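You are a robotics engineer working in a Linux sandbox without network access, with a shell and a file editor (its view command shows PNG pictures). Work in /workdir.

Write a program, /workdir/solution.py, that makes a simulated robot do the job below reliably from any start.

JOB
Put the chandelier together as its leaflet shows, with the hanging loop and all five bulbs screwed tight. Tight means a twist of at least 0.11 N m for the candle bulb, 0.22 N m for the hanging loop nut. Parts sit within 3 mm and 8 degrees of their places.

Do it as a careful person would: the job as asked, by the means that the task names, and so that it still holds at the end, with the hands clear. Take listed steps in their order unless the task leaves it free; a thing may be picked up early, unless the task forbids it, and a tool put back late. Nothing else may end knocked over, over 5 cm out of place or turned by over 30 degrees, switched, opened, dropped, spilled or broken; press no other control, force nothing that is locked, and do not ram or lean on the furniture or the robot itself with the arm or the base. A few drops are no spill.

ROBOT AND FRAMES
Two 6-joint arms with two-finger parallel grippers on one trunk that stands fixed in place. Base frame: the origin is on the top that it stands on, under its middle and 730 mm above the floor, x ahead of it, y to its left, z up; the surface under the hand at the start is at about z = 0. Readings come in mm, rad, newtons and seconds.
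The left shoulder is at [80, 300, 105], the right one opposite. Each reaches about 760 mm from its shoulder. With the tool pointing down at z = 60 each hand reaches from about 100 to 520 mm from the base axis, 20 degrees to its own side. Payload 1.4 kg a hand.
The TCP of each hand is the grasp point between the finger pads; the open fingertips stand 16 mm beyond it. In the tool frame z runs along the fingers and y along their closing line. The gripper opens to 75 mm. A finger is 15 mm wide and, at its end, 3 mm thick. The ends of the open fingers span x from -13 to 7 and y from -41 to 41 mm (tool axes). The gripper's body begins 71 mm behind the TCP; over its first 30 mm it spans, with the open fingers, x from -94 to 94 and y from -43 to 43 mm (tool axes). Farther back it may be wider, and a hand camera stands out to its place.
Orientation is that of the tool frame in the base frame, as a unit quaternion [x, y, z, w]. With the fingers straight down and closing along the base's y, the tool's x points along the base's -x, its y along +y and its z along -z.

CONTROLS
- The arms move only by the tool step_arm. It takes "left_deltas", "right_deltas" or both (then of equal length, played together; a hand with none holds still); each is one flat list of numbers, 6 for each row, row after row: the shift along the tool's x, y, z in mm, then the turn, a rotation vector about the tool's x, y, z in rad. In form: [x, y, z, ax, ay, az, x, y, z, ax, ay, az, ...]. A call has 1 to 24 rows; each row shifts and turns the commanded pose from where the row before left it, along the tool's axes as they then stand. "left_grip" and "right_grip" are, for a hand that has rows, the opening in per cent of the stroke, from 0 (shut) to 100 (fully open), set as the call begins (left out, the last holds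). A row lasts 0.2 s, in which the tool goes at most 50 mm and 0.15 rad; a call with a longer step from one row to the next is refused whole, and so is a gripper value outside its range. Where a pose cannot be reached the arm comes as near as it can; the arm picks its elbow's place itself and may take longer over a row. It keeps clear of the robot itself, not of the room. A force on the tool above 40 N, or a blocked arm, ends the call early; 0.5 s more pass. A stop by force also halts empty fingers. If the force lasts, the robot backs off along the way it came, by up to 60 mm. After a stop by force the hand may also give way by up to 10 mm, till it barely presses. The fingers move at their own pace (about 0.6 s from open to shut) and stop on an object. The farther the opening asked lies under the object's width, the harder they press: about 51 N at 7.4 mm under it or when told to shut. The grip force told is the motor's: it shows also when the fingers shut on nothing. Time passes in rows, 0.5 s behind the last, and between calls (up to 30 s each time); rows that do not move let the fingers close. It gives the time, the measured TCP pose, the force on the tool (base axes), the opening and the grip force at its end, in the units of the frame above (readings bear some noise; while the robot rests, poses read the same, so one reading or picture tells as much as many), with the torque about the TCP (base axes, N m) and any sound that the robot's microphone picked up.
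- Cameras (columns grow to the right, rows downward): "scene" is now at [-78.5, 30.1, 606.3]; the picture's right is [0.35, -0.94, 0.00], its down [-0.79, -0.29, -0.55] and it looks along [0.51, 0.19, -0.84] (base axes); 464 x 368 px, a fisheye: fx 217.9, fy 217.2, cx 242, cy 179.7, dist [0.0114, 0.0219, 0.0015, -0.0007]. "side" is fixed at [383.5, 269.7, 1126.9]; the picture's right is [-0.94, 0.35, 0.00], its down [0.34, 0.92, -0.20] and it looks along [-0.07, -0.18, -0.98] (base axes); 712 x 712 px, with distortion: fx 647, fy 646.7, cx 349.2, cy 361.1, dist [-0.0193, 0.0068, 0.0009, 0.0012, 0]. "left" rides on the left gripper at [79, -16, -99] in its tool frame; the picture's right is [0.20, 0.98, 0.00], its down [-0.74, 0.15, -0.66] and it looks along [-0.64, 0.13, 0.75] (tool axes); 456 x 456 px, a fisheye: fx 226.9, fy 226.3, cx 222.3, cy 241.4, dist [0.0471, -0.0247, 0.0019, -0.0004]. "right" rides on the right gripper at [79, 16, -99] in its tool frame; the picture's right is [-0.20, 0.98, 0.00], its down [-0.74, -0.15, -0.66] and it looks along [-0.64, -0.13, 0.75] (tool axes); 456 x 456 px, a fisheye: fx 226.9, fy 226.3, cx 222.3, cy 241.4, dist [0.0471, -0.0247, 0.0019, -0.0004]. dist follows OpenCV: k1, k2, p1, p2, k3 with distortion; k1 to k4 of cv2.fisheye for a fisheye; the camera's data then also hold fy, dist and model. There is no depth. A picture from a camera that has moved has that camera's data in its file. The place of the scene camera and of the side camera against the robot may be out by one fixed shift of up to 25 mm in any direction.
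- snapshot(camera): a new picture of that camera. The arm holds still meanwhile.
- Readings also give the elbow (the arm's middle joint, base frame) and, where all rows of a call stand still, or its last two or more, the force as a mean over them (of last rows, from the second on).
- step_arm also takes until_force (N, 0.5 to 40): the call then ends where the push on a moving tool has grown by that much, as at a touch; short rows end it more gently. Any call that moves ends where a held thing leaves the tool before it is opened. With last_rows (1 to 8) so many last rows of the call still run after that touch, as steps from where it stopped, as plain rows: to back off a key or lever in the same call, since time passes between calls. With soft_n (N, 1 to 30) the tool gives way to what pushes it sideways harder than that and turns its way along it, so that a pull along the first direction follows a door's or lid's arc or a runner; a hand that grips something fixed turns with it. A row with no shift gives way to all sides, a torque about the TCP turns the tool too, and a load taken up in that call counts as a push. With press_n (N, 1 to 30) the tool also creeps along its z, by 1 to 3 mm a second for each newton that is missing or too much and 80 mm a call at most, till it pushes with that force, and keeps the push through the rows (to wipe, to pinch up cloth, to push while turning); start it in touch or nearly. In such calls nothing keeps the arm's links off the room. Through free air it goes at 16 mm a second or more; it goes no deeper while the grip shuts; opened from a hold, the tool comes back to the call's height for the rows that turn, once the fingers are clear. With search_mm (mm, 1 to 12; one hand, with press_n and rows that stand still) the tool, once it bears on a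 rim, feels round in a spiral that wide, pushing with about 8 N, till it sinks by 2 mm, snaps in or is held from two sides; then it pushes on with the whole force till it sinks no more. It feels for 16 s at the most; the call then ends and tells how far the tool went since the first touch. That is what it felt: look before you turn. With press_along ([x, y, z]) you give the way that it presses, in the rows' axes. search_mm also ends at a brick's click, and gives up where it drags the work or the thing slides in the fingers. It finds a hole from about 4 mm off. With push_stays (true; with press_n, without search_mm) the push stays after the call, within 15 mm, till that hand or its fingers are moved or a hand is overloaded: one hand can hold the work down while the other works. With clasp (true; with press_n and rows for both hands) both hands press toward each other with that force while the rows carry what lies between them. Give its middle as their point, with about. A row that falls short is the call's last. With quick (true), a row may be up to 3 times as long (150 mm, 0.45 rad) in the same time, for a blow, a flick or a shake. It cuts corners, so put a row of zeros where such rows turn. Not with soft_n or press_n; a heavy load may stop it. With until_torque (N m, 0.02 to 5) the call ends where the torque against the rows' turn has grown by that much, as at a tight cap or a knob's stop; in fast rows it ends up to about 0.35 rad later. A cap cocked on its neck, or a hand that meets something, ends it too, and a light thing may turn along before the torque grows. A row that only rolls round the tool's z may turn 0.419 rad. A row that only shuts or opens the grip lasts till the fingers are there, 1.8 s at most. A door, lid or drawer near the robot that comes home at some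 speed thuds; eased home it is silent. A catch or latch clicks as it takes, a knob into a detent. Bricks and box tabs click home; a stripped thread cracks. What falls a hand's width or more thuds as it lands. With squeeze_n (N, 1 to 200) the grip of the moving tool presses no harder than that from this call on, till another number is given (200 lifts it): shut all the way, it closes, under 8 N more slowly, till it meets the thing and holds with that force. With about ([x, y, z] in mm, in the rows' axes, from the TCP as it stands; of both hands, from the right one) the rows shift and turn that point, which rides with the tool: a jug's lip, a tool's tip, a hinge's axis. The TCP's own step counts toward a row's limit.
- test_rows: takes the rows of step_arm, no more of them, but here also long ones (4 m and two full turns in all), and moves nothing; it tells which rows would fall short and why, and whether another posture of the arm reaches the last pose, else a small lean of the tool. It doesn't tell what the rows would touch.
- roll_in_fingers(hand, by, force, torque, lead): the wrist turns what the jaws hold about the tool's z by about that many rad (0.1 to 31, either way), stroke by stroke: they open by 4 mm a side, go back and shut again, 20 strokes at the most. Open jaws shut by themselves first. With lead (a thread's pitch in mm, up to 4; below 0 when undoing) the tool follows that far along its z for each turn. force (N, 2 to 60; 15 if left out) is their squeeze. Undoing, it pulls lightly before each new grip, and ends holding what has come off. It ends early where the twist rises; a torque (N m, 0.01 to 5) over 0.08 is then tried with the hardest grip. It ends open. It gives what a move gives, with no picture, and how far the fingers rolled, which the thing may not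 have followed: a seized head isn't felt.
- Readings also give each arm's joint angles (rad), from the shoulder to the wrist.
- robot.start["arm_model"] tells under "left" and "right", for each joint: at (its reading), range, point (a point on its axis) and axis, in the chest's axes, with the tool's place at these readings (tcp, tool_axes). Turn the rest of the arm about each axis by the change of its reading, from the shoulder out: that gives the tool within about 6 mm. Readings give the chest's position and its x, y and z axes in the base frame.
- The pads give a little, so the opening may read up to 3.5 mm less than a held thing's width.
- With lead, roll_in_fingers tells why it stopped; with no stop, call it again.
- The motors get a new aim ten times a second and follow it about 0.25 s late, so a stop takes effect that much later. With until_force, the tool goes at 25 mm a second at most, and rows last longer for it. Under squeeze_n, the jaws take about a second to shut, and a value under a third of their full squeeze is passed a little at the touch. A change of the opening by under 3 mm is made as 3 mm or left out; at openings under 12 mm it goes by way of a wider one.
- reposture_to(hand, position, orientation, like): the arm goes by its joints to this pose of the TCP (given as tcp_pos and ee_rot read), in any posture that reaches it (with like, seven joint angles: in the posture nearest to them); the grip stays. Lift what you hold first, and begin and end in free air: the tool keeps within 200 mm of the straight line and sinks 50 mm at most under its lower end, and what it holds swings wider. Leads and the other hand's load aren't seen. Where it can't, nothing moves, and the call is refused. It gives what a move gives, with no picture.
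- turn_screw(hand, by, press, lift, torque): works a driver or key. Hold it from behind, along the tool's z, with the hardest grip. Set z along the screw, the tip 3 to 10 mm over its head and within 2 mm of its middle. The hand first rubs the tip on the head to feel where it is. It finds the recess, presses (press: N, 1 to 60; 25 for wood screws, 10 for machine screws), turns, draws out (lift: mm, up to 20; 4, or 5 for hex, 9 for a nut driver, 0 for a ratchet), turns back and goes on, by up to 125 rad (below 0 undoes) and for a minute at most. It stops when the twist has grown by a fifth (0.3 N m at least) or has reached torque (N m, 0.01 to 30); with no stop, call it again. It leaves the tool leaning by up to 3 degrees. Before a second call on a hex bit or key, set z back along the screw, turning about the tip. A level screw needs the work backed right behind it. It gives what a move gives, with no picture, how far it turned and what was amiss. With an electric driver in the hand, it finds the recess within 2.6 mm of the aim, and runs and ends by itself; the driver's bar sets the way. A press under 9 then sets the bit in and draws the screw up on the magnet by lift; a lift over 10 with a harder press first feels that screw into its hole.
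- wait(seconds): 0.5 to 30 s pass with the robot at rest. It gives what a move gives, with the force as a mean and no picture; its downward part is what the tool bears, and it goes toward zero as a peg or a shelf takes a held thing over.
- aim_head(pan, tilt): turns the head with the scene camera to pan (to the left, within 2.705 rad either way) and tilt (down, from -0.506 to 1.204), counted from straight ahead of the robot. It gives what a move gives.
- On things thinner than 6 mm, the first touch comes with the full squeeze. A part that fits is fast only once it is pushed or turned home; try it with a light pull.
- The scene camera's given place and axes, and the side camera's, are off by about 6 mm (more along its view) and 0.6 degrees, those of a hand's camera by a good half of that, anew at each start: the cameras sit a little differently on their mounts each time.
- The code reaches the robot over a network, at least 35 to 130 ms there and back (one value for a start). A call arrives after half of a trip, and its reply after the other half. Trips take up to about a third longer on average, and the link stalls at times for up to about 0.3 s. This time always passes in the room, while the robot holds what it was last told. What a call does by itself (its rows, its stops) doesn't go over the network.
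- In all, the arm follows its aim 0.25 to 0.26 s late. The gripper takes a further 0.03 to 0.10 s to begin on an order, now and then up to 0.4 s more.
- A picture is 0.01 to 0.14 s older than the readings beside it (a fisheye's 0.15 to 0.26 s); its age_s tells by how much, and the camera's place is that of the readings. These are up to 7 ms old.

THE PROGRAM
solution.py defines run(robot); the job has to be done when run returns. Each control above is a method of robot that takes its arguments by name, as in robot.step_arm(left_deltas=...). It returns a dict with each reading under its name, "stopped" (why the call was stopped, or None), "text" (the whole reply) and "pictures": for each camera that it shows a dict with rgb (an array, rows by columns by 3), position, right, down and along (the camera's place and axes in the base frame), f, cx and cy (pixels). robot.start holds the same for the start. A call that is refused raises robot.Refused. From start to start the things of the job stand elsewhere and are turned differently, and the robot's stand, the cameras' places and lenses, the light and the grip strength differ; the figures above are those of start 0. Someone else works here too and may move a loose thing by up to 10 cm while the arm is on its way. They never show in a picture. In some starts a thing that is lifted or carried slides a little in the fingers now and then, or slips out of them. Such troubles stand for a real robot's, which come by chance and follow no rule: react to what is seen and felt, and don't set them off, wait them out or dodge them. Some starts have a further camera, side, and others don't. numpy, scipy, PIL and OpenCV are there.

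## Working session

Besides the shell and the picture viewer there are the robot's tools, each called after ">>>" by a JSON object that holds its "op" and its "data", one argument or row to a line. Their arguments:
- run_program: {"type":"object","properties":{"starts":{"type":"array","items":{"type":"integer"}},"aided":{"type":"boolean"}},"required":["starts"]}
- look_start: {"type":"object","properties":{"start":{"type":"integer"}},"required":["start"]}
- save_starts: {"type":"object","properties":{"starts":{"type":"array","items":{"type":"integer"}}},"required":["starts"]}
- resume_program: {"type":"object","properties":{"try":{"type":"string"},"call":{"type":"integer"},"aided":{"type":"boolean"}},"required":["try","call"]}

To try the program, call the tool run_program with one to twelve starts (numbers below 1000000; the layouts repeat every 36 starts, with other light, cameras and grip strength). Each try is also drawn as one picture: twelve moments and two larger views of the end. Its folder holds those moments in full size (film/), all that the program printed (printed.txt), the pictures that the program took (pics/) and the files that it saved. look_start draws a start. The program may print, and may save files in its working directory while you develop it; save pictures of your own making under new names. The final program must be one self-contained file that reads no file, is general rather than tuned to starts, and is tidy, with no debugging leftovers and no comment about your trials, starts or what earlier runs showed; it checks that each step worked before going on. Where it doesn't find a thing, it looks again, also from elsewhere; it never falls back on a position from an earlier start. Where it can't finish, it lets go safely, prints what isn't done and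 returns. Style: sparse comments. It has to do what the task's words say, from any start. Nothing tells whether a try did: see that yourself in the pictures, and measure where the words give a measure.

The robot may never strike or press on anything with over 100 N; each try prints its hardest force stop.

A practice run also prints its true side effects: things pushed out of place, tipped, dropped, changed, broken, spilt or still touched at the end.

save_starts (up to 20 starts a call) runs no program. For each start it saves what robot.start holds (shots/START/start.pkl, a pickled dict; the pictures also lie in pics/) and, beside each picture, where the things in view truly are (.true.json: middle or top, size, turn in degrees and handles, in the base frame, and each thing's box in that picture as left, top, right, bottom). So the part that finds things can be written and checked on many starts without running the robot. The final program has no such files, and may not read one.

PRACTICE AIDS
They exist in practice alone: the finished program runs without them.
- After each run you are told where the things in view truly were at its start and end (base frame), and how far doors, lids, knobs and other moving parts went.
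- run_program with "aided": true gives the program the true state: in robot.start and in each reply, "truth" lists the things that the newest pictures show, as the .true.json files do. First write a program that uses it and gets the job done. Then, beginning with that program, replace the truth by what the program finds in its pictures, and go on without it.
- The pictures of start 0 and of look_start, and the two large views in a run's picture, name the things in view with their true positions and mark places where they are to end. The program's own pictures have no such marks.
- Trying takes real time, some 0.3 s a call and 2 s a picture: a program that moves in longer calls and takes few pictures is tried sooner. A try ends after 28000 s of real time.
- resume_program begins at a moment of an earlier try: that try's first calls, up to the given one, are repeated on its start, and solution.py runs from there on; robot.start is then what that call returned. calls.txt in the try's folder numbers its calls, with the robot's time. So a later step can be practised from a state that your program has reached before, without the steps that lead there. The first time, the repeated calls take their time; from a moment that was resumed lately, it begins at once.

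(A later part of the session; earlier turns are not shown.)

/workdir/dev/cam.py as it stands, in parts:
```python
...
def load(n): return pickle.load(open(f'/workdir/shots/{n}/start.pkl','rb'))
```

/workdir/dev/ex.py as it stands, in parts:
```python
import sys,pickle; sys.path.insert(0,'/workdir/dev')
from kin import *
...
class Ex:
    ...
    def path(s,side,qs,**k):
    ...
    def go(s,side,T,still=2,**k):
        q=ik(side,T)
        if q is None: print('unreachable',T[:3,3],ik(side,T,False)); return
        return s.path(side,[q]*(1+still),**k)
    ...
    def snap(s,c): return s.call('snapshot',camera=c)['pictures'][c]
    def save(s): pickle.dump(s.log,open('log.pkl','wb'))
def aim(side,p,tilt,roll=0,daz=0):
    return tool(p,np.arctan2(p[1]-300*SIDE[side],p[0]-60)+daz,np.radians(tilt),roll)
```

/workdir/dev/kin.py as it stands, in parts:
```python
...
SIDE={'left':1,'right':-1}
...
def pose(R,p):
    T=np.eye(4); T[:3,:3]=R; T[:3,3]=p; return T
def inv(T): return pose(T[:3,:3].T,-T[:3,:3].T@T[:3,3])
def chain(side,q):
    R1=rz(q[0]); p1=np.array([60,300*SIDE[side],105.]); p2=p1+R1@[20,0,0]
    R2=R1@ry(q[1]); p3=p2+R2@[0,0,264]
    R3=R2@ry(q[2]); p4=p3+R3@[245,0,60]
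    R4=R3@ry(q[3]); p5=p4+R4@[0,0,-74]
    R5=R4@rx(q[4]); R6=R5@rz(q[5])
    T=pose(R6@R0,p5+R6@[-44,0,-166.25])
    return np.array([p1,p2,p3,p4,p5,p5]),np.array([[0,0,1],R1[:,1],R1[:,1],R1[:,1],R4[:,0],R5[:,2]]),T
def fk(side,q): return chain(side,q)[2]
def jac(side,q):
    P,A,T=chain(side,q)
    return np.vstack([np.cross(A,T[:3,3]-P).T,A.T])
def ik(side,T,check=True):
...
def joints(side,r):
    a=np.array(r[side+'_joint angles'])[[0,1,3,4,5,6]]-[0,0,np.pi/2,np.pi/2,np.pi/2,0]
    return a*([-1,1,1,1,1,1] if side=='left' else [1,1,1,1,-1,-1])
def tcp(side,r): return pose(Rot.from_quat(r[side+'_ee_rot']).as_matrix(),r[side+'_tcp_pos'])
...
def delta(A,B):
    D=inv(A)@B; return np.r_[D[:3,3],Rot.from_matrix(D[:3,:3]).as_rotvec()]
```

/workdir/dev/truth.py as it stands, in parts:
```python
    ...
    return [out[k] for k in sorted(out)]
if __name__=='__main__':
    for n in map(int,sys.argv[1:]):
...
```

```bash
cd /workdir; cat runs/005_start0/printed.txt; cat > dev/util.py <<'E'
import sys; sys.path.insert(0,'/workdir/dev')
from kin import *; from cam import *
np.set_printoptions(precision=3,suppress=True,linewidth=170)
import glob
def rundir(n,start=None): return sorted(glob.glob(f'/workdir/runs/{int(n):03d}_start{"*" if start is None else start}'))[0]
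def log(n): return pickle.load(open(rundir(n)+'/log.pkl','rb'))
def montage(ims,cols,name,scale=1,labels=None):
    ims=[cv2.resize(np.ascontiguousarray(i),None,fx=scale,fy=scale,interpolation=cv2.INTER_CUBIC if scale>1 else cv2.INTER_AREA) if scale!=1 else np.array(i) for i in ims]
    h=max(i.shape[0] for i in ims); w=max(i.shape[1] for i in ims)
    M=np.zeros((h*((len(ims)+cols-1)//cols),w*cols,3),np.uint8)
    for k,i in enumerate(ims):
        if labels is not None: cv2.putText(i,str(labels[k]),(3,16),0,.55,(255,255,0),1,cv2.LINE_AA)
        M[k//cols*h:k//cols*h+i.shape[0],k%cols*w:k%cols*w+i.shape[1]]=i
    cv2.imwrite(f'/workdir/view/{name}.png',M[...,::-1])
E
python3 - <<'E'
import sys; sys.path.insert(0,'dev')
from util import *
import matplotlib
E
python3 - <<'E'
import sys; sys.path.insert(0,'dev')
from util import *
L=log(5)
print(L[0]['r']['left_tcp_pos'],L[0]['k'])
for side,rng in (('left',range(2,35,1)),('right',range(35,68,2))):
  for i in rng:
    l=L[i]; r=l['r']; q=joints(side,r); T=tcp(side,r); 
    J=jac(side,q); w=np.r_[np.array(r.get(side+'_mean force',r[side+'_ft_force']))/1000,r[side+'_moment']]
    print(i,((q-L[2 if side=='left' else 35]['cmd'][side])*1000).round(),((l['cmd'][side]-q)*1000).round(),(J.T@w).round(2), delta(fk(side,q),T)[:3].round(1))
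S=[l for l in L if l['name']=='snapshot']
montage([list(l['r']['pictures'].values())[0]['rgb'] for l in S[:16]],4,'a',labels=range(16))
montage([list(l['r']['pictures'].values())[0]['rgb'] for l in S[16:32]],4,'b',labels=range(16,32))
E
```

```text
[399.7, 290.8, 115.5] {'hand': 'left', 'position': [399.7856262175553, 291.03733594247063, 115.18868743496446], 'orientation': [-0.0014864379306422952, 0.9999439946807597, -0.010416809421861942, 0.0011349386026844354]}
2 [-11.   7. -12.  26. -11.  10.] [ 11.  -7.  12. -26.  11. -10.] [-0.42 -0.8  -1.96 -1.18 -0.29  0.14] [ 0.4 -0.  -0. ]
3 [-4.  7. -8. 25. -9. 12.] [ 10.  -1.  14. -17.  17.  -4.] [-0.54 -0.82 -1.71 -0.97 -0.35  0.09] [0.3 0.1 0.1]
4 [ 6.  7. -5. 26. -5. 12.] [  6.   5.  17. -10.  21.   4.] [-0.42 -0.76 -1.35 -0.71 -0.27  0.03] [-0.1  0.3  0.1]
5 [ 8.  7.  2. 26.  7. 14.] [10. 11. 16. -2. 17. 10.] [-0.64 -0.79 -1.09 -0.45 -0.4   0.03] [0.1 0.4 0.4]
6 [15.  9. 16. 26. 14. 19.] [ 9. 15.  8.  6. 18. 13.] [-0.52 -0.76 -0.73 -0.13 -0.29 -0.04] [-0.1  0.1 -0.4]
7 [22. 14. 18. 26. 19. 26.] [ 8. 16. 12. 14. 21. 14.] [-0.52 -0.82 -0.8  -0.22 -0.3   0.01] [-0.3 -0.3 -0.3]
8 [26. 22. 20. 28. 33. 38.] [10. 14. 16. 20. 15. 10.] [-0.44 -0.86 -0.98 -0.39 -0.29 -0.01] [ 0.1 -0.3  0.1]
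9 [34. 22. 28. 32. 40. 42.] [ 8. 20. 14. 24. 16. 14.] [-0.39 -0.86 -0.9  -0.28 -0.24 -0.  ] [ 0.2 -0.2  0.8]
10 [40. 31. 35. 40. 45. 49.] [ 8. 17. 13. 24. 19. 15.] [-0.42 -0.7  -0.85 -0.4  -0.25 -0.03] [ 0.6 -0.4  0.3]
11 [38. 31. 35. 40. 43. 49.] [ 4. 11.  7. 16. 13.  7.] [-0.44 -0.28  0.05  0.2  -0.29  0.04] [0.4 0.3 0.4]
12 [36. 31. 35. 40. 43. 47.] [0. 5. 1. 8. 5. 1.] [-0.2  -0.09 -0.05 -0.02 -0.18  0.05] [0.1 0.2 0.2]
13 [33. 31. 35. 40. 42. 47.] [-3. -1. -5.  0. -2. -7.] [ 0.17  0.19  0.11 -0.03  0.09  0.05] [-0.1 -0.1 -0. ]
14 [33. 31. 34. 40. 40. 44.] [ -9.  -7. -10.  -8.  -8. -12.] [0.21 0.24 0.12 0.01 0.14 0.05] [-0.1 -0.2  0.1]
15 [27. 31. 34. 40. 38. 37.] [ -9. -13. -16. -16. -14. -13.] [ 0.32  0.51  0.33 -0.01  0.21  0.03] [-0.1  0.  -0.1]
16 [19. 29. 34. 37. 38. 28.] [ -7. -17. -22. -21. -22. -12.] [0.52 0.85 0.65 0.09 0.31 0.02] [-0.3  0.1  0.1]
17 [13. 29. 21. 33. 28. 21.] [ -7. -23. -15. -25. -20. -13.] [0.53 1.   1.09 0.39 0.28 0.06] [-0.   0.4  0.1]
18 [ 8. 26. 13. 28. 19. 12.] [ -8. -26. -13. -28. -19. -12.] [ 0.55  1.13  1.11  0.34  0.33 -0.01] [ 0.5 -0.2 -0.1]
19 [ 1. 14. 11. 16. 12.  5.] [ -7. -20. -17. -24. -20. -13.] [ 0.47  0.9   0.85  0.24  0.3  -0.03] [ 0.2  0.3 -0.1]
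20 [-0.  7.  7.  2.  3. -7.] [-12. -19. -19. -18. -19.  -9.] [0.46 1.05 1.   0.31 0.28 0.03] [ 0.3 -0.2 -0.3]
21 [ -7.   3.   4.  -0.  -4. -12.] [-11. -21. -22. -24. -20. -12.] [0.49 1.09 1.17 0.45 0.31 0.04] [-0.1 -0.2  0. ]
22 [-16.  -5.  -8.  -7. -12. -19.] [ -8. -19. -16. -25. -20. -13.] [0.59 1.08 1.04 0.32 0.32 0.04] [-0.2 -0.   0. ]
23 [-20.  -9. -12. -10. -21. -24.] [-10. -21. -18. -30. -19. -16.] [0.53 1.17 1.25 0.48 0.31 0.02] [ 0.2 -0.   0.6]
24 [-27. -18. -12. -28. -30. -40.] [ -9. -18. -24. -20. -18.  -8.] [0.43 1.23 1.23 0.45 0.27 0.05] [0.5 0.1 0.3]
25 [-34. -25. -22. -33. -39. -45.] [ -8. -17. -20. -23. -17. -11.] [0.37 1.13 1.33 0.57 0.2  0.03] [0.  0.1 0.4]
26 [-37. -33. -22. -43. -47. -54.] [-11. -15. -26. -21. -17. -10.] [ 0.45  1.06  1.17  0.5   0.3  -0.01] [-0.3  0.2  0. ]
27 [-37. -33. -22. -43. -46. -54.] [ -5.  -9. -20. -13. -10.  -2.] [ 0.24  0.75  1.22  0.69  0.15 -0.01] [-0.2  0.1  0.2]
28 [-32. -33. -22. -43. -46. -54.] [ -4.  -3. -14.  -5.  -2.   6.] [-0.11  0.69  1.24  0.73 -0.03  0.03] [ 0.1 -0.3  0.1]
29 [-30. -33. -20. -43. -46. -52.] [  0.   3. -10.   3.   6.  12.] [-0.33  0.2   0.29  0.13 -0.16 -0.03] [-0.3  0.  -0.2]
30 [-30. -32. -20. -42. -44. -47.] [ 6.  8. -4. 10. 12. 15.] [-0.46 -0.04  0.23  0.22 -0.24 -0.01] [-0.5  0.1 -0.3]
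31 [-27. -28. -20. -42. -40. -37.] [ 9. 10.  2. 18. 16. 13.] [-0.55  0.06  0.66  0.52 -0.32 -0.01] [-0.1 -0.   0.1]
32 [-20. -26. -20. -40. -35. -33.] [ 8. 14.  8. 24. 19. 17.] [-0.45 -0.46 -0.25 -0.01 -0.26 -0.03] [ 0.2  0.1 -0.1]
33 [-11. -19. -19. -28. -30. -21.] [ 5. 13. 13. 20. 22. 13.] [-0.48 -0.69 -0.55 -0.16 -0.29 -0.06] [-0.2  0.1 -0.1]
34 [ -6. -14. -15. -24. -21. -16.] [ 6. 14. 15. 24. 21. 16.] [-0.46 -1.06 -1.15 -0.47 -0.29 -0.02] [-0.1  0.  -0. ]
35 [ 13.   5. -15.  25.   7. -14.] [-13.  -5.  15. -25.  -7.  14.] [ 0.46 -0.82 -1.78 -1.    0.33 -0.14] [ 0.  -0.1  0.1]
37 [14.  5.  2. 23. 11.  3.] [-2.  7. 10. -7.  5. 13.] [ 0.15 -0.75 -1.26 -0.61  0.09 -0.09] [ 0.1 -0.2  0.4]
39 [18.  9.  9. 23. 14. 19.] [ 6. 15. 15.  9. 18. 13.] [-0.43 -0.79 -0.9  -0.28 -0.21 -0.03] [ 0.2  0.3 -0.3]
41 [27. 22. 23. 30. 30. 33.] [ 9. 14. 13. 18. 18. 15.] [-0.4  -0.9  -1.12 -0.45 -0.26  0.  ] [0.2 0.1 0.1]
43 [39. 33. 35. 44. 42. 51.] [ 9. 15. 13. 20. 22. 13.] [-0.5  -0.85 -1.01 -0.4  -0.28 -0.04] [ 0.1  0.  -0.1]
45 [37. 33. 35. 44. 40. 49.] [-1.  3.  1.  4.  8. -1.] [ 0.    0.11  0.35  0.23  0.02 -0.02] [-0.  -0.  -0.2]
47 [34. 31. 35. 44. 37. 45.] [-10.  -7. -11. -12.  -5. -13.] [0.37 0.72 1.26 0.68 0.19 0.01] [ 0.  -0.3  0.2]
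49 [18. 31. 32. 35. 35. 30.] [ -6. -19. -20. -19. -19. -14.] [ 0.51  1.12  1.3   0.45  0.29 -0.02] [ 0.1 -0.3 -0.2]
51 [ 7. 19. 18. 18. 21. 14.] [ -7. -19. -18. -18. -21. -14.] [0.36 1.03 0.99 0.29 0.22 0.05] [-0.3  0.4 -0.2]
53 [-5.  7.  7.  5.  5. -2.] [ -7. -19. -19. -21. -21. -14.] [0.48 1.04 1.2  0.45 0.3  0.  ] [ 0.1  0.4 -0.2]
55 [-13.  -7.  -3. -12. -10. -23.] [-11. -17. -21. -20. -22.  -9.] [0.45 1.12 1.24 0.44 0.28 0.04] [-0.1 -0.5 -0.2]
57 [-31. -16. -22. -26. -29. -37.] [ -5. -20. -14. -22. -19. -11.] [0.42 1.   1.09 0.44 0.28 0.04] [ 0.3 -0.2  0.5]
59 [-40. -30. -29. -45. -40. -47.] [ -8. -18. -19. -19. -24. -17.] [0.55 1.02 1.04 0.4  0.34 0.04] [-0.7  0.1  0. ]
61 [-38. -30. -31. -45. -38. -47.] [  2.  -6.  -5.  -3. -10.  -1.] [-0.01  0.39  0.22 -0.05  0.01  0.  ] [0.1 0.3 0.3]
63 [-34. -28. -29. -45. -35. -38.] [10.  4.  5. 13.  3.  6.] [-0.54 -0.5  -0.76 -0.44 -0.29  0.02] [-0.4 -0.2 -0.3]
65 [-24. -25. -19. -38. -31. -28.] [12. 13.  7. 22. 15. 12.] [-0.49 -0.82 -1.04 -0.49 -0.29  0.01] [-0.2  0.1 -0.4]
67 [-12. -12.  -8. -19. -14.  -9.] [12. 12.  8. 19. 14.  9.] [-0.47 -0.59 -0.56 -0.19 -0.3   0.01] [-0.2 -0.1  0.1]Traceback (most recent call last):
  File "<stdin>", line 3, in <module>
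ModuleNotFoundError: No module named 'matplotlib'
```

View /workdir/view/a.png

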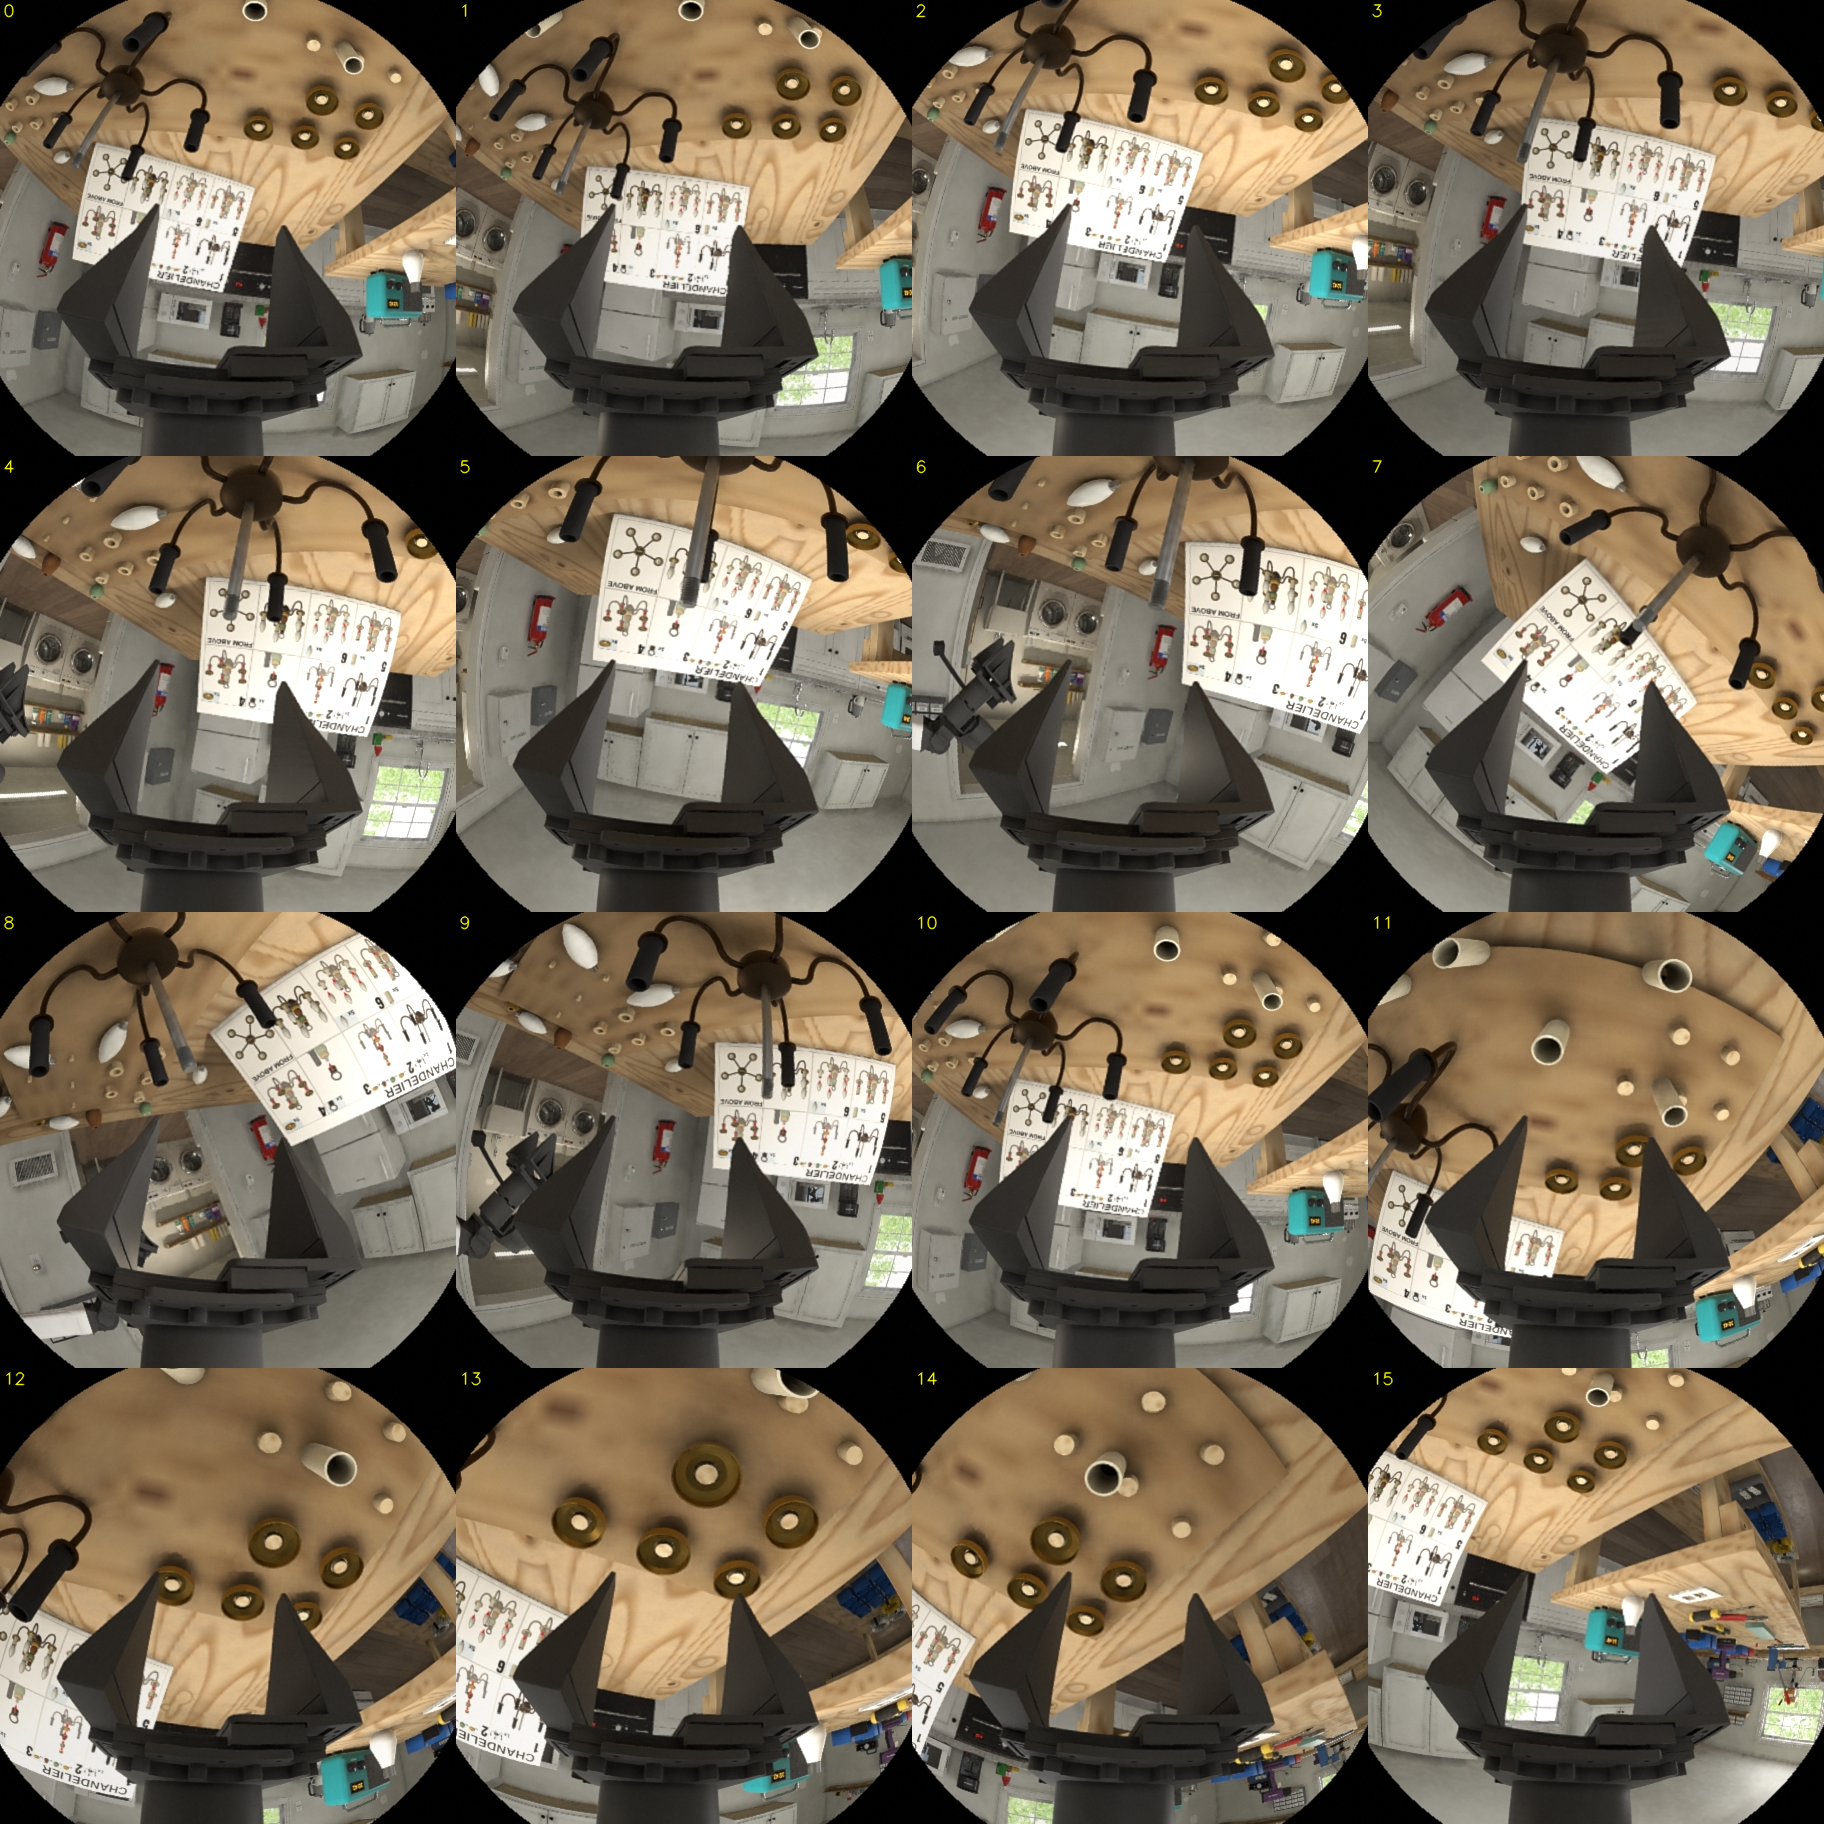

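```bash
cd /workdir; cat >> dev/util.py <<'E'
def rays(c,uv):
    uv=np.asarray(uv,float); a=(uv[...,0]-c['cx'])/c['f']; b=(uv[...,1]-c['cy'])/c['fy']
    td=np.hypot(a,b)+1e-12; t=td.copy(); k=c['dist']
    for _ in range(6):
        t2=t*t; t=t-(t*(1+t2*(k[0]+t2*(k[1]+t2*(k[2]+t2*k[3]))))-td)/(1+t2*(3*k[0]+t2*(5*k[1]+t2*(7*k[2]+9*t2*k[3]))))
    return np.stack([a/td*np.sin(t),b/td*np.sin(t),np.cos(t)],-1)
def campose(c):
    U,_,V=np.linalg.svd(np.stack([c['right'],c['down'],c['along']],1)); return pose(U@V,c['position'])
def withpose(c,T): return dict(c,position=T[:3,3],right=T[:3,0],down=T[:3,1],along=T[:3,2])
def shots(n):
    out=[]
    for l in log(n):
        if l['name']=='snapshot':
            k=l['k']['camera']; out.append(dict(l['r']['pictures'][k],cam=k,last=l['last'],cmd=l['cmd'],n=l['n']))
    return out
E
cat > solution.py <<'E'
import sys; sys.path.insert(0,'/workdir/dev')
from ex import *
def run(robot):
    e=Ex(robot)
    try:
        rng=np.random.default_rng(1)
        for side in SIDE:
            e.go(side,aim(side,[300,400*SIDE[side],300],40))
        for side in SIDE:
            sg=SIDE[side]; k=0
            p=np.array([300,400*sg,300.]);t=40;ro=0;da=0
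            while k<45:
                p2=p+rng.normal(0,[50,70,50]); t2=t+rng.normal(0,15); ro2=ro+rng.normal(0,.45); da2=da+rng.normal(0,.3)
                if not(200<p2[0]<500 and -20<p2[1]*sg<480 and 130<p2[2]<330 and -10<t2<65 and abs(ro2)<1.7 and abs(da2)<.8): continue
                T=aim(side,p2,t2,ro2,da2); q=ik(side,T)
                if q is None or q[3]>-.1: continue
                ok=True
                for a in np.linspace(0,1,8):
                    F=fk(side,e.q[side]*(1-a)+q*a)
                    for pt in ([0,40,16],[0,-40,16],[95,0,-95],[-94,40,-71],[-94,-40,-71]):
                        w=F[:3,:3]@pt+F[:3,3]
                        if w[2]<(255 if np.hypot(w[0]-385,w[1]-90)<185 else 105) or w[0]>560: ok=False
                if not ok: continue
                p,t,ro,da=p2,t2,ro2,da2;k+=1
                e.go(side,T,still=3); e.snap(side)
            e.go(side,aim(side,[300,400*SIDE[side],300],40))
        e.snap('side'); e.snap('scene')
    finally: e.save()
E
python3 - <<'E'
import sys; sys.path.insert(0,'dev')
from util import *
S=shots(5)
for s in S[:3]+S[16:19]:
    print(s['cam'],(inv(tcp(s['cam'],s['last']))@campose(s))[:3].round(3).tolist())
E
```

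```text
left [[0.203, -0.738, -0.644, 79.338], [0.979, 0.154, 0.132, -17.326], [0.001, -0.657, 0.754, -99.265]]
left [[0.202, -0.738, -0.644, 79.483], [0.979, 0.153, 0.131, -17.171], [0.002, -0.658, 0.753, -99.543]]
left [[0.203, -0.737, -0.644, 79.29], [0.979, 0.153, 0.134, -17.244], [-0.0, -0.658, 0.753, -99.358]]
right [[-0.203, -0.739, -0.643, 79.115], [0.979, -0.153, -0.134, 15.792], [0.001, -0.657, 0.754, -99.424]]
right [[-0.202, -0.738, -0.643, 79.556], [0.979, -0.153, -0.133, 15.469], [0.0, -0.657, 0.754, -99.338]]
right [[-0.201, -0.739, -0.643, 79.402], [0.98, -0.151, -0.133, 15.932], [0.001, -0.657, 0.754, -99.489]]
```

>>> {"op": "run_program", "data": {
  "starts": [0,36]
}}

```text
start 0: the program ran to its end; ended at 201 s after 188 calls; force stops 0; side effects: none; picture: runs/006_start0/film.png
truly, at the start (base frame, mm): chandelier frame middle [397.0, 90.0, 115.0], turned -90.0 degrees; brass drip cup middle [485.0, 465.0, 27.0], turned -90.0 degrees; candle sleeve middle [201.0, 173.0, 40.0], turned 144.0 degrees; brass drip cup middle [485.0, 380.0, 27.0], turned -90.0 degrees; candle sleeve middle [227.0, 80.0, 40.0], turned -51.0 degrees; brass drip cup middle [485.0, 295.0, 27.0], turned -90.0 degrees; candle sleeve middle [196.0, 335.0, 40.0], turned 12.0 degrees; brass drip cup middle [400.0, 465.0, 27.0], turned -90.0 degrees; candle sleeve middle [310.0, 383.0, 40.0], turned -50.0 degrees; brass drip cup middle [400.0, 380.0, 27.0], turned -90.0 degrees; candle sleeve middle [274.0, 260.0, 40.0], turned -63.0 degrees; brass column foot middle [164.0, -73.0, 8.0], turned -172.0 degrees; wooden column vase middle [376.0, -356.0, 25.0], turned 25.0 degrees; green column ball middle [523.0, -361.0, 17.0], turned 171.0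 degrees; brass column neck middle [233.0, -347.0, 8.0], turned 150.0 degrees; candle bulb middle [162.0, -235.0, 17.0], turned 127.0 degrees
truly, at the end (base frame, mm): chandelier frame middle [397.0, 90.0, 115.0], turned -90.0 degrees; brass drip cup middle [485.0, 465.0, 27.0], turned -90.0 degrees; candle sleeve middle [201.0, 173.0, 40.0], turned 144.0 degrees; brass drip cup middle [485.0, 380.0, 27.0], turned -90.0 degrees; candle sleeve middle [227.0, 80.0, 40.0], turned -51.0 degrees; brass drip cup middle [485.0, 295.0, 27.0], turned -90.0 degrees; candle sleeve middle [196.0, 335.0, 40.0], turned 12.0 degrees; brass drip cup middle [400.0, 465.0, 27.0], turned -90.0 degrees; candle sleeve middle [310.0, 383.0, 40.0], turned -50.0 degrees; brass drip cup middle [400.0, 380.0, 27.0], turned -90.0 degrees; candle sleeve middle [274.0, 260.0, 40.0], turned -63.0 degrees; brass column foot middle [164.0, -73.0, 8.0], turned -172.0 degrees; wooden column vase middle [376.0, -356.0, 25.0], turned 25.0 degrees; green column ball middle [523.0, -361.0, 17.0], turned 171.0 degrees; brass column neck middle [233.0, -347.0, 8.0], turned 150.0 degrees; candle bulb middle [162.0, -235.0, 17.0], turned 127.0 degrees

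start 36: the program ran to its end; ended at 201 s after 188 calls; force stops 0; side effects: none; picture: runs/006_start36/film.png
truly, at the start (base frame, mm): chandelier frame middle [397.0, 90.0, 115.0], turned -90.0 degrees; brass drip cup middle [485.0, 465.0, 27.0], turned -90.0 degrees; candle sleeve middle [201.0, 173.0, 40.0], turned 144.0 degrees; brass drip cup middle [485.0, 380.0, 27.0], turned -90.0 degrees; candle sleeve middle [227.0, 80.0, 40.0], turned -51.0 degrees; brass drip cup middle [485.0, 295.0, 27.0], turned -90.0 degrees; candle sleeve middle [196.0, 335.0, 40.0], turned 12.0 degrees; brass drip cup middle [400.0, 465.0, 27.0], turned -90.0 degrees; candle sleeve middle [310.0, 383.0, 40.0], turned -50.0 degrees; brass drip cup middle [400.0, 380.0, 27.0], turned -90.0 degrees; candle sleeve middle [274.0, 260.0, 40.0], turned -63.0 degrees; brass column foot middle [164.0, -73.0, 8.0], turned -172.0 degrees; wooden column vase middle [376.0, -356.0, 25.0], turned 25.0 degrees; green column ball middle [523.0, -361.0, 17.0], turned 171.0 degrees; brass column neck middle [233.0, -347.0, 8.0], turned 150.0 degrees; candle bulb middle [162.0, -235.0, 17.0], turned 127.0 degrees
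truly, at the end (base frame, mm): chandelier frame middle [397.0, 90.0, 115.0], turned -90.0 degrees; brass drip cup middle [485.0, 465.0, 27.0], turned -90.0 degrees; candle sleeve middle [201.0, 173.0, 40.0], turned 144.0 degrees; brass drip cup middle [485.0, 380.0, 27.0], turned -90.0 degrees; candle sleeve middle [227.0, 80.0, 40.0], turned -51.0 degrees; brass drip cup middle [485.0, 295.0, 27.0], turned -90.0 degrees; candle sleeve middle [196.0, 335.0, 40.0], turned 12.0 degrees; brass drip cup middle [400.0, 465.0, 27.0], turned -90.0 degrees; candle sleeve middle [310.0, 383.0, 40.0], turned -50.0 degrees; brass drip cup middle [400.0, 380.0, 27.0], turned -90.0 degrees; candle sleeve middle [274.0, 260.0, 40.0], turned -63.0 degrees; brass column foot middle [164.0, -73.0, 8.0], turned -172.0 degrees; wooden column vase middle [376.0, -356.0, 25.0], turned 25.0 degrees; green column ball middle [523.0, -361.0, 17.0], turned 171.0 degrees; brass column neck middle [233.0, -347.0, 8.0], turned 150.0 degrees; candle bulb middle [162.0, -235.0, 17.0], turned 127.0 degrees
```

```bash
cd /workdir; cat > dev/ba.py <<'E'
import sys; sys.path.insert(0,'/workdir/dev')
from util import *
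import scipy.sparse as sp, scipy.sparse.linalg as spl
def feats(S):
    out=[]; sift=cv2.SIFT_create(1200,contrastThreshold=.015)
    for cam in ('left','right'):
        st=np.stack([cv2.cvtColor(s['rgb'],cv2.COLOR_RGB2GRAY) for s in S if s['cam']==cam])
        m=(np.percentile(st,90,axis=0)>85).astype(np.uint8); m=cv2.erode(m,np.ones((11,11)))
        for s in S:
            if s['cam']!=cam: continue
            g=cv2.cvtColor(s['rgb'],cv2.COLOR_RGB2GRAY)
            k,d=sift.detectAndCompute(g,m); d=np.sqrt(d/(d.sum(1,keepdims=True)+1e-9))
            s['uv']=np.array([x.pt for x in k])-.25; s['sz']=np.array([x.size for x in k]); s['d']=d; s['ray']=rays(s,s['uv'])
def tracks(S):
    off=np.cumsum([0]+[len(s['uv']) for s in S]); par=np.arange(off[-1]); mem={}
    def find(a):
        while par[a]!=a: par[a]=par[par[a]]; a=par[a]
        return a
    img=np.repeat(np.arange(len(S)),np.diff(off)); M=[]
    for i,a in enumerate(S):
        for j in range(i):
            b=S[j]
            if np.dot(a['along'],b['along'])<.5: continue
            D=a['d']@b['d'].T; m=D.argmax(1); ok=D.argmax(0)[m]==np.arange(len(m))
            t=np.partition(D,-2,axis=1)[:,-2:]; ok&=(2-2*t[:,1])<.6*(2-2*t[:,0])
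            ia=np.nonzero(ok)[0]; ib=m[ia]
            if len(ia)<20: continue
            ra,rb=a['ray'][ia],b['ray'][ib]
            E,mk=cv2.findEssentialMat(ra[:,:2]/ra[:,2:],rb[:,:2]/rb[:,2:],np.eye(3),cv2.RANSAC,.999,.005)
            if mk is None or mk.sum()<16: continue
            mk=mk.ravel()>0
            M+=[(-D[x,y],off[i]+x,off[j]+y) for x,y in zip(ia[mk],ib[mk])]
    for _,x,y in sorted(M):
        x,y=find(x),find(y)
        if x==y: continue
        A=mem.get(x,{img[x]}); B=mem.get(y,{img[y]})
        if A&B: continue
        par[y]=x; mem[x]=A|B
    root=np.array([find(a) for a in range(off[-1])]); cnt=np.bincount(root); keep=cnt[root]>=4
    return img[keep],np.unique(root[keep],return_inverse=True)[1],np.vstack([s['ray'] for s in S])[keep],np.concatenate([s['sz'] for s in S])[keep]
def solve(S,ci,pi,ray,sz):
    T0=np.array([campose(s) for s in S]); T=T0.copy(); n=pi.max()+1; C=np.array([350,0,250.])
    w=np.einsum('nij,nj->ni',T[ci,:3,:3],ray)
    best=np.full(n,1e9); X=np.zeros((n,3))
    for d in (120,170,250,350,500,700,1000,1500,3000):
        p=T[ci,:3,3]+d*w; m=np.stack([np.bincount(pi,p[:,k]) for k in range(3)],1)/np.bincount(pi)[:,None]
        v=m[pi]-T[ci,:3,3]; v/=np.linalg.norm(v,axis=1)[:,None]; c=np.bincount(pi,np.linalg.norm(v-w,axis=1)); u=c<best; best[u]=c[u]; X[u]=m[u]
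    X0=X.copy(); sg=(.25+.06*sz)/227
    for it,sc in enumerate([30]*4+[10]*4+[4]*5+[2]*12):
        d=X[pi]-T[ci,:3,3]; L=np.linalg.norm(d,axis=1); v=d/L[:,None]; w=np.einsum('nij,nj->ni',T[ci,:3,:3],ray)
        r=v-w; e=np.linalg.norm(r,axis=1)/sg; W=1/(1+(e/sc)**2)/sg if it>10 else 1/np.sqrt(1+(e/sc)**2)/sg
        Jx=(np.eye(3)-v[:,:,None]*v[:,None])/L[:,None,None]; Jr=-np.cross(np.eye(3)[None],w[:,None]).transpose(0,2,1)
        Jc=np.concatenate([-Jx,Jr],2)*W[:,None,None]; Jx=Jx*W[:,None,None]; r=r*W[:,None]
        U=np.zeros((len(S),6,6)); np.add.at(U,ci,Jc.transpose(0,2,1)@Jc); V=np.zeros((n,3,3)); np.add.at(V,pi,Jx.transpose(0,2,1)@Jx)
        V+=np.eye(3)/(.3*np.linalg.norm(X-C,axis=1))[:,None,None]**2
        gc=np.zeros((len(S),6)); np.add.at(gc,ci,np.einsum('nij,ni->nj',Jc,r)); gx=np.zeros((n,3)); np.add.at(gx,pi,np.einsum('nij,ni->nj',Jx,r))
        pw=np.array([1/15]*3+[1/.1]*3)**2; U+=np.diag(pw)
        gc+=pw*np.c_[T[:,:3,3]-T0[:,:3,3],Rot.from_matrix(T[:,:3,:3]@T0[:,:3,:3].transpose(0,2,1)).as_rotvec()]
        B=Jc.transpose(0,2,1)@Jx
        B=sp.csr_matrix((B.ravel(),(np.broadcast_to(ci[:,None,None]*6+np.arange(6)[:,None],B.shape).ravel(),np.broadcast_to(pi[:,None,None]*3+np.arange(3),B.shape).ravel())),shape=(6*len(S),3*n))
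        Vi=sp.bsr_matrix((np.linalg.inv(V),np.arange(n),np.arange(n+1))).tocsr()
        H=sp.block_diag(U).toarray()-(B@Vi@B.T).toarray(); dc=-np.linalg.solve(H,gc.ravel()-B@(Vi@gx.ravel())); dx=-Vi@(gx.ravel()+B.T@dc)
        dc=dc.reshape(-1,6); T[:,:3,3]+=dc[:,:3]; T[:,:3,:3]=Rot.from_rotvec(dc[:,3:]).as_matrix()@T[:,:3,:3]; X+=dx.reshape(-1,3)
    print('obs',len(e),'pts',n,'median px',np.median(e*sg*227),'inl',(e<3).mean())
    return T,X,np.bincount(ci,e<3),np.bincount(pi,e<3)
if __name__=='__main__':
    d=sys.argv[1]; L=pickle.load(open(d+'/log.pkl','rb')); S=[]
    for i,l in enumerate(L):
        if l['name']=='snapshot' and l['k']['camera'] in SIDE:
            k=l['k']['camera']; S.append(dict(l['r']['pictures'][k],cam=k,last=l['last'],cmd=l['cmd'],n=l['n']))
    feats(S); T,X,cnt,pc=solve(S,*tracks(S))
    for s,t,c in zip(S,T,cnt):
        s['T']=t; s['cnt']=c
        for k in ('d','uv','ray','sz'): s.pop(k)
    pickle.dump((S,X,pc),open(d+'/ba.pkl','wb'))
    for s in S[::6]: print(s['cam'],s['cnt'],(s['T']-campose(s))[:3,3],np.degrees(delta(campose(s),s['T'])[3:]))
E
time python3 dev/ba.py runs/006_start0; python3 dev/ba.py runs/006_start36
```

```text
obs 34205 pts 3476 median px 0.28345725743491407 inl 0.8958631778979681
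left 332.0 [-1.233 -1.379  1.092] [ 1.132  0.909 -1.558]
left 446.0 [ 0.563 -2.819  0.554] [ 0.597  1.226 -2.288]
left 419.0 [ 0.872 -1.606  2.223] [ 0.428  1.97  -2.118]
left 496.0 [2.859 1.377 4.632] [ 0.502  1.913 -2.651]
left 390.0 [-0.536  2.117 -3.174] [-0.112  0.827 -2.428]
left 396.0 [ 0.817  1.713 -4.181] [ 0.086  0.537 -2.131]
left 564.0 [-0.139 -1.01   0.649] [ 0.6    1.516 -2.025]
left 387.0 [-0.781  0.405 -0.52 ] [ 0.628  1.61  -1.184]
right 238.0 [ 5.042 -4.166 -3.887] [0.721 0.217 2.694]
right 198.0 [ 6.474 -2.356 -0.986] [0.594 0.306 2.553]
right 411.0 [-0.732 -2.841  6.621] [0.918 0.075 2.025]
right 226.0 [-0.607  1.96   2.724] [-0.789  0.383  2.296]
right 299.0 [-3.371  1.452  1.764] [-1.896  0.083  1.756]
right 229.0 [3.419 0.63  1.207] [0.392 0.394 2.758]
right 228.0 [2.63  1.288 0.018] [-0.816  0.284  2.291]
obs 35513 pts 3573 median px 0.3189622947337176 inl 0.8780446597020809
left 260.0 [0.006 1.342 1.558] [ 1.673  1.003 -1.497]
left 386.0 [ 1.292 -1.144  1.696] [ 1.036  1.256 -2.298]
left 427.0 [0.76  1.263 3.309] [ 0.831  2.233 -2.155]
left 472.0 [0.932 6.009 2.26 ] [ 0.888  2.306 -2.438]
left 387.0 [-2.918 -2.997 -5.819] [-0.183  0.987 -2.541]
left 352.0 [ 1.062 -2.237 -5.192] [ 0.311  0.401 -2.248]
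left 510.0 [0.445 0.655 1.046] [ 1.056  1.573 -2.089]
left 342.0 [ 0.784  2.072 -0.009] [ 1.098  1.595 -1.071]
right 237.0 [ 4.372 -6.293 -3.308] [0.382 0.286 3.359]
right 167.0 [ 4.286 -4.775 -2.816] [0.313 0.079 3.314]
right 377.0 [-0.921 -4.808  4.297] [ 0.599 -0.027  2.651]
right 314.0 [-0.464  2.055  3.585] [-1.765  0.184  2.552]
right 337.0 [-2.768  3.649  2.65 ] [-1.928 -0.182  2.425]
right 317.0 [ 1.878 -1.944  2.251] [-0.137  0.253  3.364]
right 361.0 [ 1.933 -0.691  0.41 ] [-1.12  -0.043  3.049]
real	1m7.320s
user	1m58.103s
sys	0m1.471s
```

```bash
cd /workdir; cat > dev/fiterr.py <<'E'
import sys; sys.path.insert(0,'/workdir/dev')
from util import *
from scipy.optimize import least_squares
def grav(side,q):
    P,A,T=chain(side,q); 
    ms=[(1.3,(P[1]+P[2])/2,2),(1.0,(P[2]+P[3])/2,3),(.45,P[3]*.4+P[4]*.6,4),(.35,P[4],5),(.75,T[:3,:3]@[-35,0,-90]+T[:3,3],6)]
    t=np.zeros(6)
    for m,c,k in ms:
        t[:k]+=(np.cross(c-P[:k],[0,0,-9.81*m])*A[:k]).sum(1)/1000
    return t
def small(x): return pose(Rot.from_rotvec(x[3:]).as_matrix(),x[:3])
def run(d,terms):
    S,X,pc=pickle.load(open(d+'/ba.pkl','rb'))
    for s in S:
        s['q']=ik(s['cam'],tcp(s['cam'],s['last']),False); s['g']=grav(s['cam'],s['q']); s['M']=inv(tcp(s['cam'],s['last']))@campose(s); s['e']=s['cmd'][s['cam']]-s['q']
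    M={c:small(np.mean([delta(np.eye(4),s['M']) for s in S if s['cam']==c],0)) for c in SIDE}
    F={'off':lambda s:np.ones(6),'g':lambda s:s['g'],'sg':lambda s:np.tanh(s['g']/.03),'dir':lambda s:np.clip(s['e']/.015,-1,1),'sin':lambda s:np.sin(s['q']),'cos':lambda s:np.cos(s['q']),'sin2':lambda s:np.sin(2*s['q']),'cos2':lambda s:np.cos(2*s['q']),'q':lambda s:s['q']}
    for s in S: s['F']=np.array([F[t](s) for t in terms])
    n=6*len(terms)+12
    def res(x,prior=True):
        out=[]; G=small(x[:6])
        for s in S:
            p=x[7:7+n] if s['cam']=='left' else x[7+n:]
            B=pose(np.eye(3),[60,300*SIDE[s['cam']],0])
            T=B@small(p[6:12])@inv(B)@fk(s['cam'],s['q']+(p[12:].reshape(-1,6)*s['F']).sum(0))@M[s['cam']]@small(p[:6])
            V=s['T'].copy(); V[:3,3]=(V[:3,3]-[350,0,200])*(1+x[6])+[350,0,200]
            out.append(delta(T,G@V)/[.4,.4,.4,.001,.001,.001])
        out=np.array(out)
        if not prior: return out*[.4,.4,.4,1,1,1]
        sg=np.r_[[4]*3,[.01]*3,[1]*3,[.003]*3,[.03]*(n-12)]
        return np.r_[out.ravel(),x[7:]/np.r_[sg,sg]]
    r=least_squares(res,np.zeros(7+2*n),x_scale='jac',max_nfev=5); x=r.x
    print(terms,'rms',res(x,False).std(0).round(2))
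    return x,n,S,res(x,False)
if __name__=='__main__':
  for d in sys.argv[1:]:
    for terms in (['off'],['off','g'],['off','g','dir'],['off','g','sg','dir'],['off','g','sg','dir','sin','cos']):
        x,n,S,r=run(d,terms)
        if len(terms)>=4:
            print('gauge',x[:7])
            for p in (x[7:7+n],x[7+n:]):
                print(' cam',p[:3].round(1),p[3:6]*1000,'base',p[6:9].round(1),p[9:12]*1000)
                for t,v in zip(terms,p[12:].reshape(-1,6)): print('  ',t,(v*1000).round(1))
E
time python3 dev/fiterr.py runs/006_start0 runs/006_start36
```

```text
['off'] rms [ 2.92  2.55  2.07 15.61 12.88 36.35]
['off', 'g'] rms [ 2.92  2.54  2.07 15.46 12.81 36.3 ]
['off', 'g', 'dir'] rms [ 2.91  2.54  2.07 15.47 12.8  36.27]
['off', 'g', 'sg', 'dir'] rms [ 2.91  2.53  2.07 15.32 12.74 36.22]
gauge [-0.001 -0.    -0.002 -0.     0.    -0.     0.   ]
 cam [-0. -0.  0.] [ 0.111  0.41  -0.671] base [ 0. -0. -0.] [-0.499  0.047  0.333]
   off [ 0.3  0.3  0.3  0.3 -0.2  0.7]
   g [ 0.   0.1  0.   0.3 -0.5 -3.2]
   sg [-0.   0.2  0.3  0.3 -0.1 -0.2]
   dir [-0.1  0.  -0.   0.1 -0.  -0.1]
 cam [0.1 0.  0. ] [-0.135 -0.021  0.749] base [-0.  0.  0.] [ 0.627 -0.115 -0.121]
   off [-0.1 -0.1 -0.1 -0.1  0.6 -0.6]
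   g [-0.  -0.  -0.  -0.1 -0.6  4.3]
   sg [ 0.  -0.1 -0.1 -0.1 -0.3  0.2]
   dir [ 0.1  0.   0.   0.   0.1 -0.2]
['off', 'g', 'sg', 'dir', 'sin', 'cos'] rms [ 2.87  2.5   2.09 15.12 12.4  35.75]
gauge [-0.001  0.    -0.002 -0.     0.    -0.    -0.   ]
 cam [-0. -0.  0.] [ 0.086  0.337 -0.553] base [ 0.  0. -0.] [-0.411  0.033  0.273]
   off [ 0.3  0.3  0.2  0.3 -0.1  0.6]
   g [ 0.   0.1  0.   0.2 -0.4 -2.6]
   sg [-0.   0.2  0.2  0.3 -0.1 -0.2]
   dir [-0.1  0.  -0.   0.1 -0.  -0.1]
   sin [ 0.4 -0.5  0.4 -0.4  0.2 -0.5]
   cos [ 0.3  0.3  0.3  0.4 -0.1  0.7]
 cam [0. 0. 0.] [-0.111 -0.017  0.622] base [-0. -0.  0.] [ 0.521 -0.095 -0.1  ]
   off [-0.1 -0.1 -0.  -0.1  0.5 -0.5]
   g [-0.  -0.  -0.  -0.1 -0.5  3.6]
   sg [-0.  -0.  -0.  -0.1 -0.2  0.1]
   dir [ 0.1  0.   0.   0.   0.1 -0.2]
   sin [ 0.2  0.2 -0.1  0.1  0.2 -0.3]
   cos [-0.1 -0.1 -0.1 -0.1  0.5 -0.5]
['off'] rms [ 3.22  2.31  2.05 17.57 15.42 42.51]
['off', 'g'] rms [ 3.18  2.31  2.04 17.35 15.3  42.46]
['off', 'g', 'dir'] rms [ 3.18  2.31  2.04 17.37 15.27 42.43]
['off', 'g', 'sg', 'dir'] rms [ 3.15  2.31  2.04 17.15 15.16 42.38]
gauge [-0.001  0.    -0.002 -0.     0.    -0.     0.   ]
 cam [-0.  0.  0.] [ 0.184  0.375 -0.567] base [ 0.  0. -0.] [-0.455  0.126  0.283]
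   off [ 0.3  0.4  0.3  0.4 -0.1  0.6]
   g [ 0.   0.1  0.1  0.4 -0.2 -2. ]
   sg [-0.   0.3  0.3  0.4 -0.  -0.1]
   dir [-0.2 -0.  -0.   0.1 -0.   0. ]
 cam [0. 0. 0.] [-0.174 -0.043  0.827] base [-0. -0.  0.] [ 0.592 -0.128 -0.088]
   off [-0.1 -0.1 -0.1 -0.1  0.6 -0.6]
   g [-0.  -0.  -0.  -0.1 -0.4  9.5]
   sg [ 0.  -0.  -0.1 -0.1 -0.2  0.4]
   dir [ 0.  -0.   0.   0.  -0.  -0.2]
['off', 'g', 'sg', 'dir', 'sin', 'cos'] rms [ 3.09  2.29  2.05 16.84 14.8  41.91]
gauge [-0.001  0.    -0.002 -0.     0.    -0.     0.   ]
 cam [-0.  0.  0.] [ 0.147  0.309 -0.468] base [ 0.  0. -0.] [-0.374  0.099  0.233]
   off [ 0.2  0.3  0.2  0.3 -0.1  0.5]
   g [-0.   0.1  0.   0.3 -0.2 -1.6]
   sg [ 0.   0.2  0.2  0.3 -0.  -0.1]
   dir [-0.2 -0.  -0.   0.1 -0.   0. ]
   sin [ 0.4 -0.6  0.4 -0.4  0.1 -0.5]
   cos [ 0.3  0.4  0.3  0.4 -0.1  0.6]
 cam [0. 0. 0.] [-0.144 -0.035  0.687] base [-0. -0.  0.] [ 0.492 -0.106 -0.073]
   off [-0.1 -0.  -0.  -0.1  0.5 -0.5]
   g [ 0.  -0.  -0.  -0.  -0.3  7.9]
   sg [-0.  -0.  -0.  -0.1 -0.2  0.4]
   dir [ 0.  -0.   0.   0.  -0.  -0.2]
   sin [ 0.2  0.1 -0.1  0.1  0.2 -0.5]
   cos [-0.1 -0.  -0.1 -0.1  0.5 -0.6]
real	0m42.886s
user	0m46.832s
sys	0m0.236s
```

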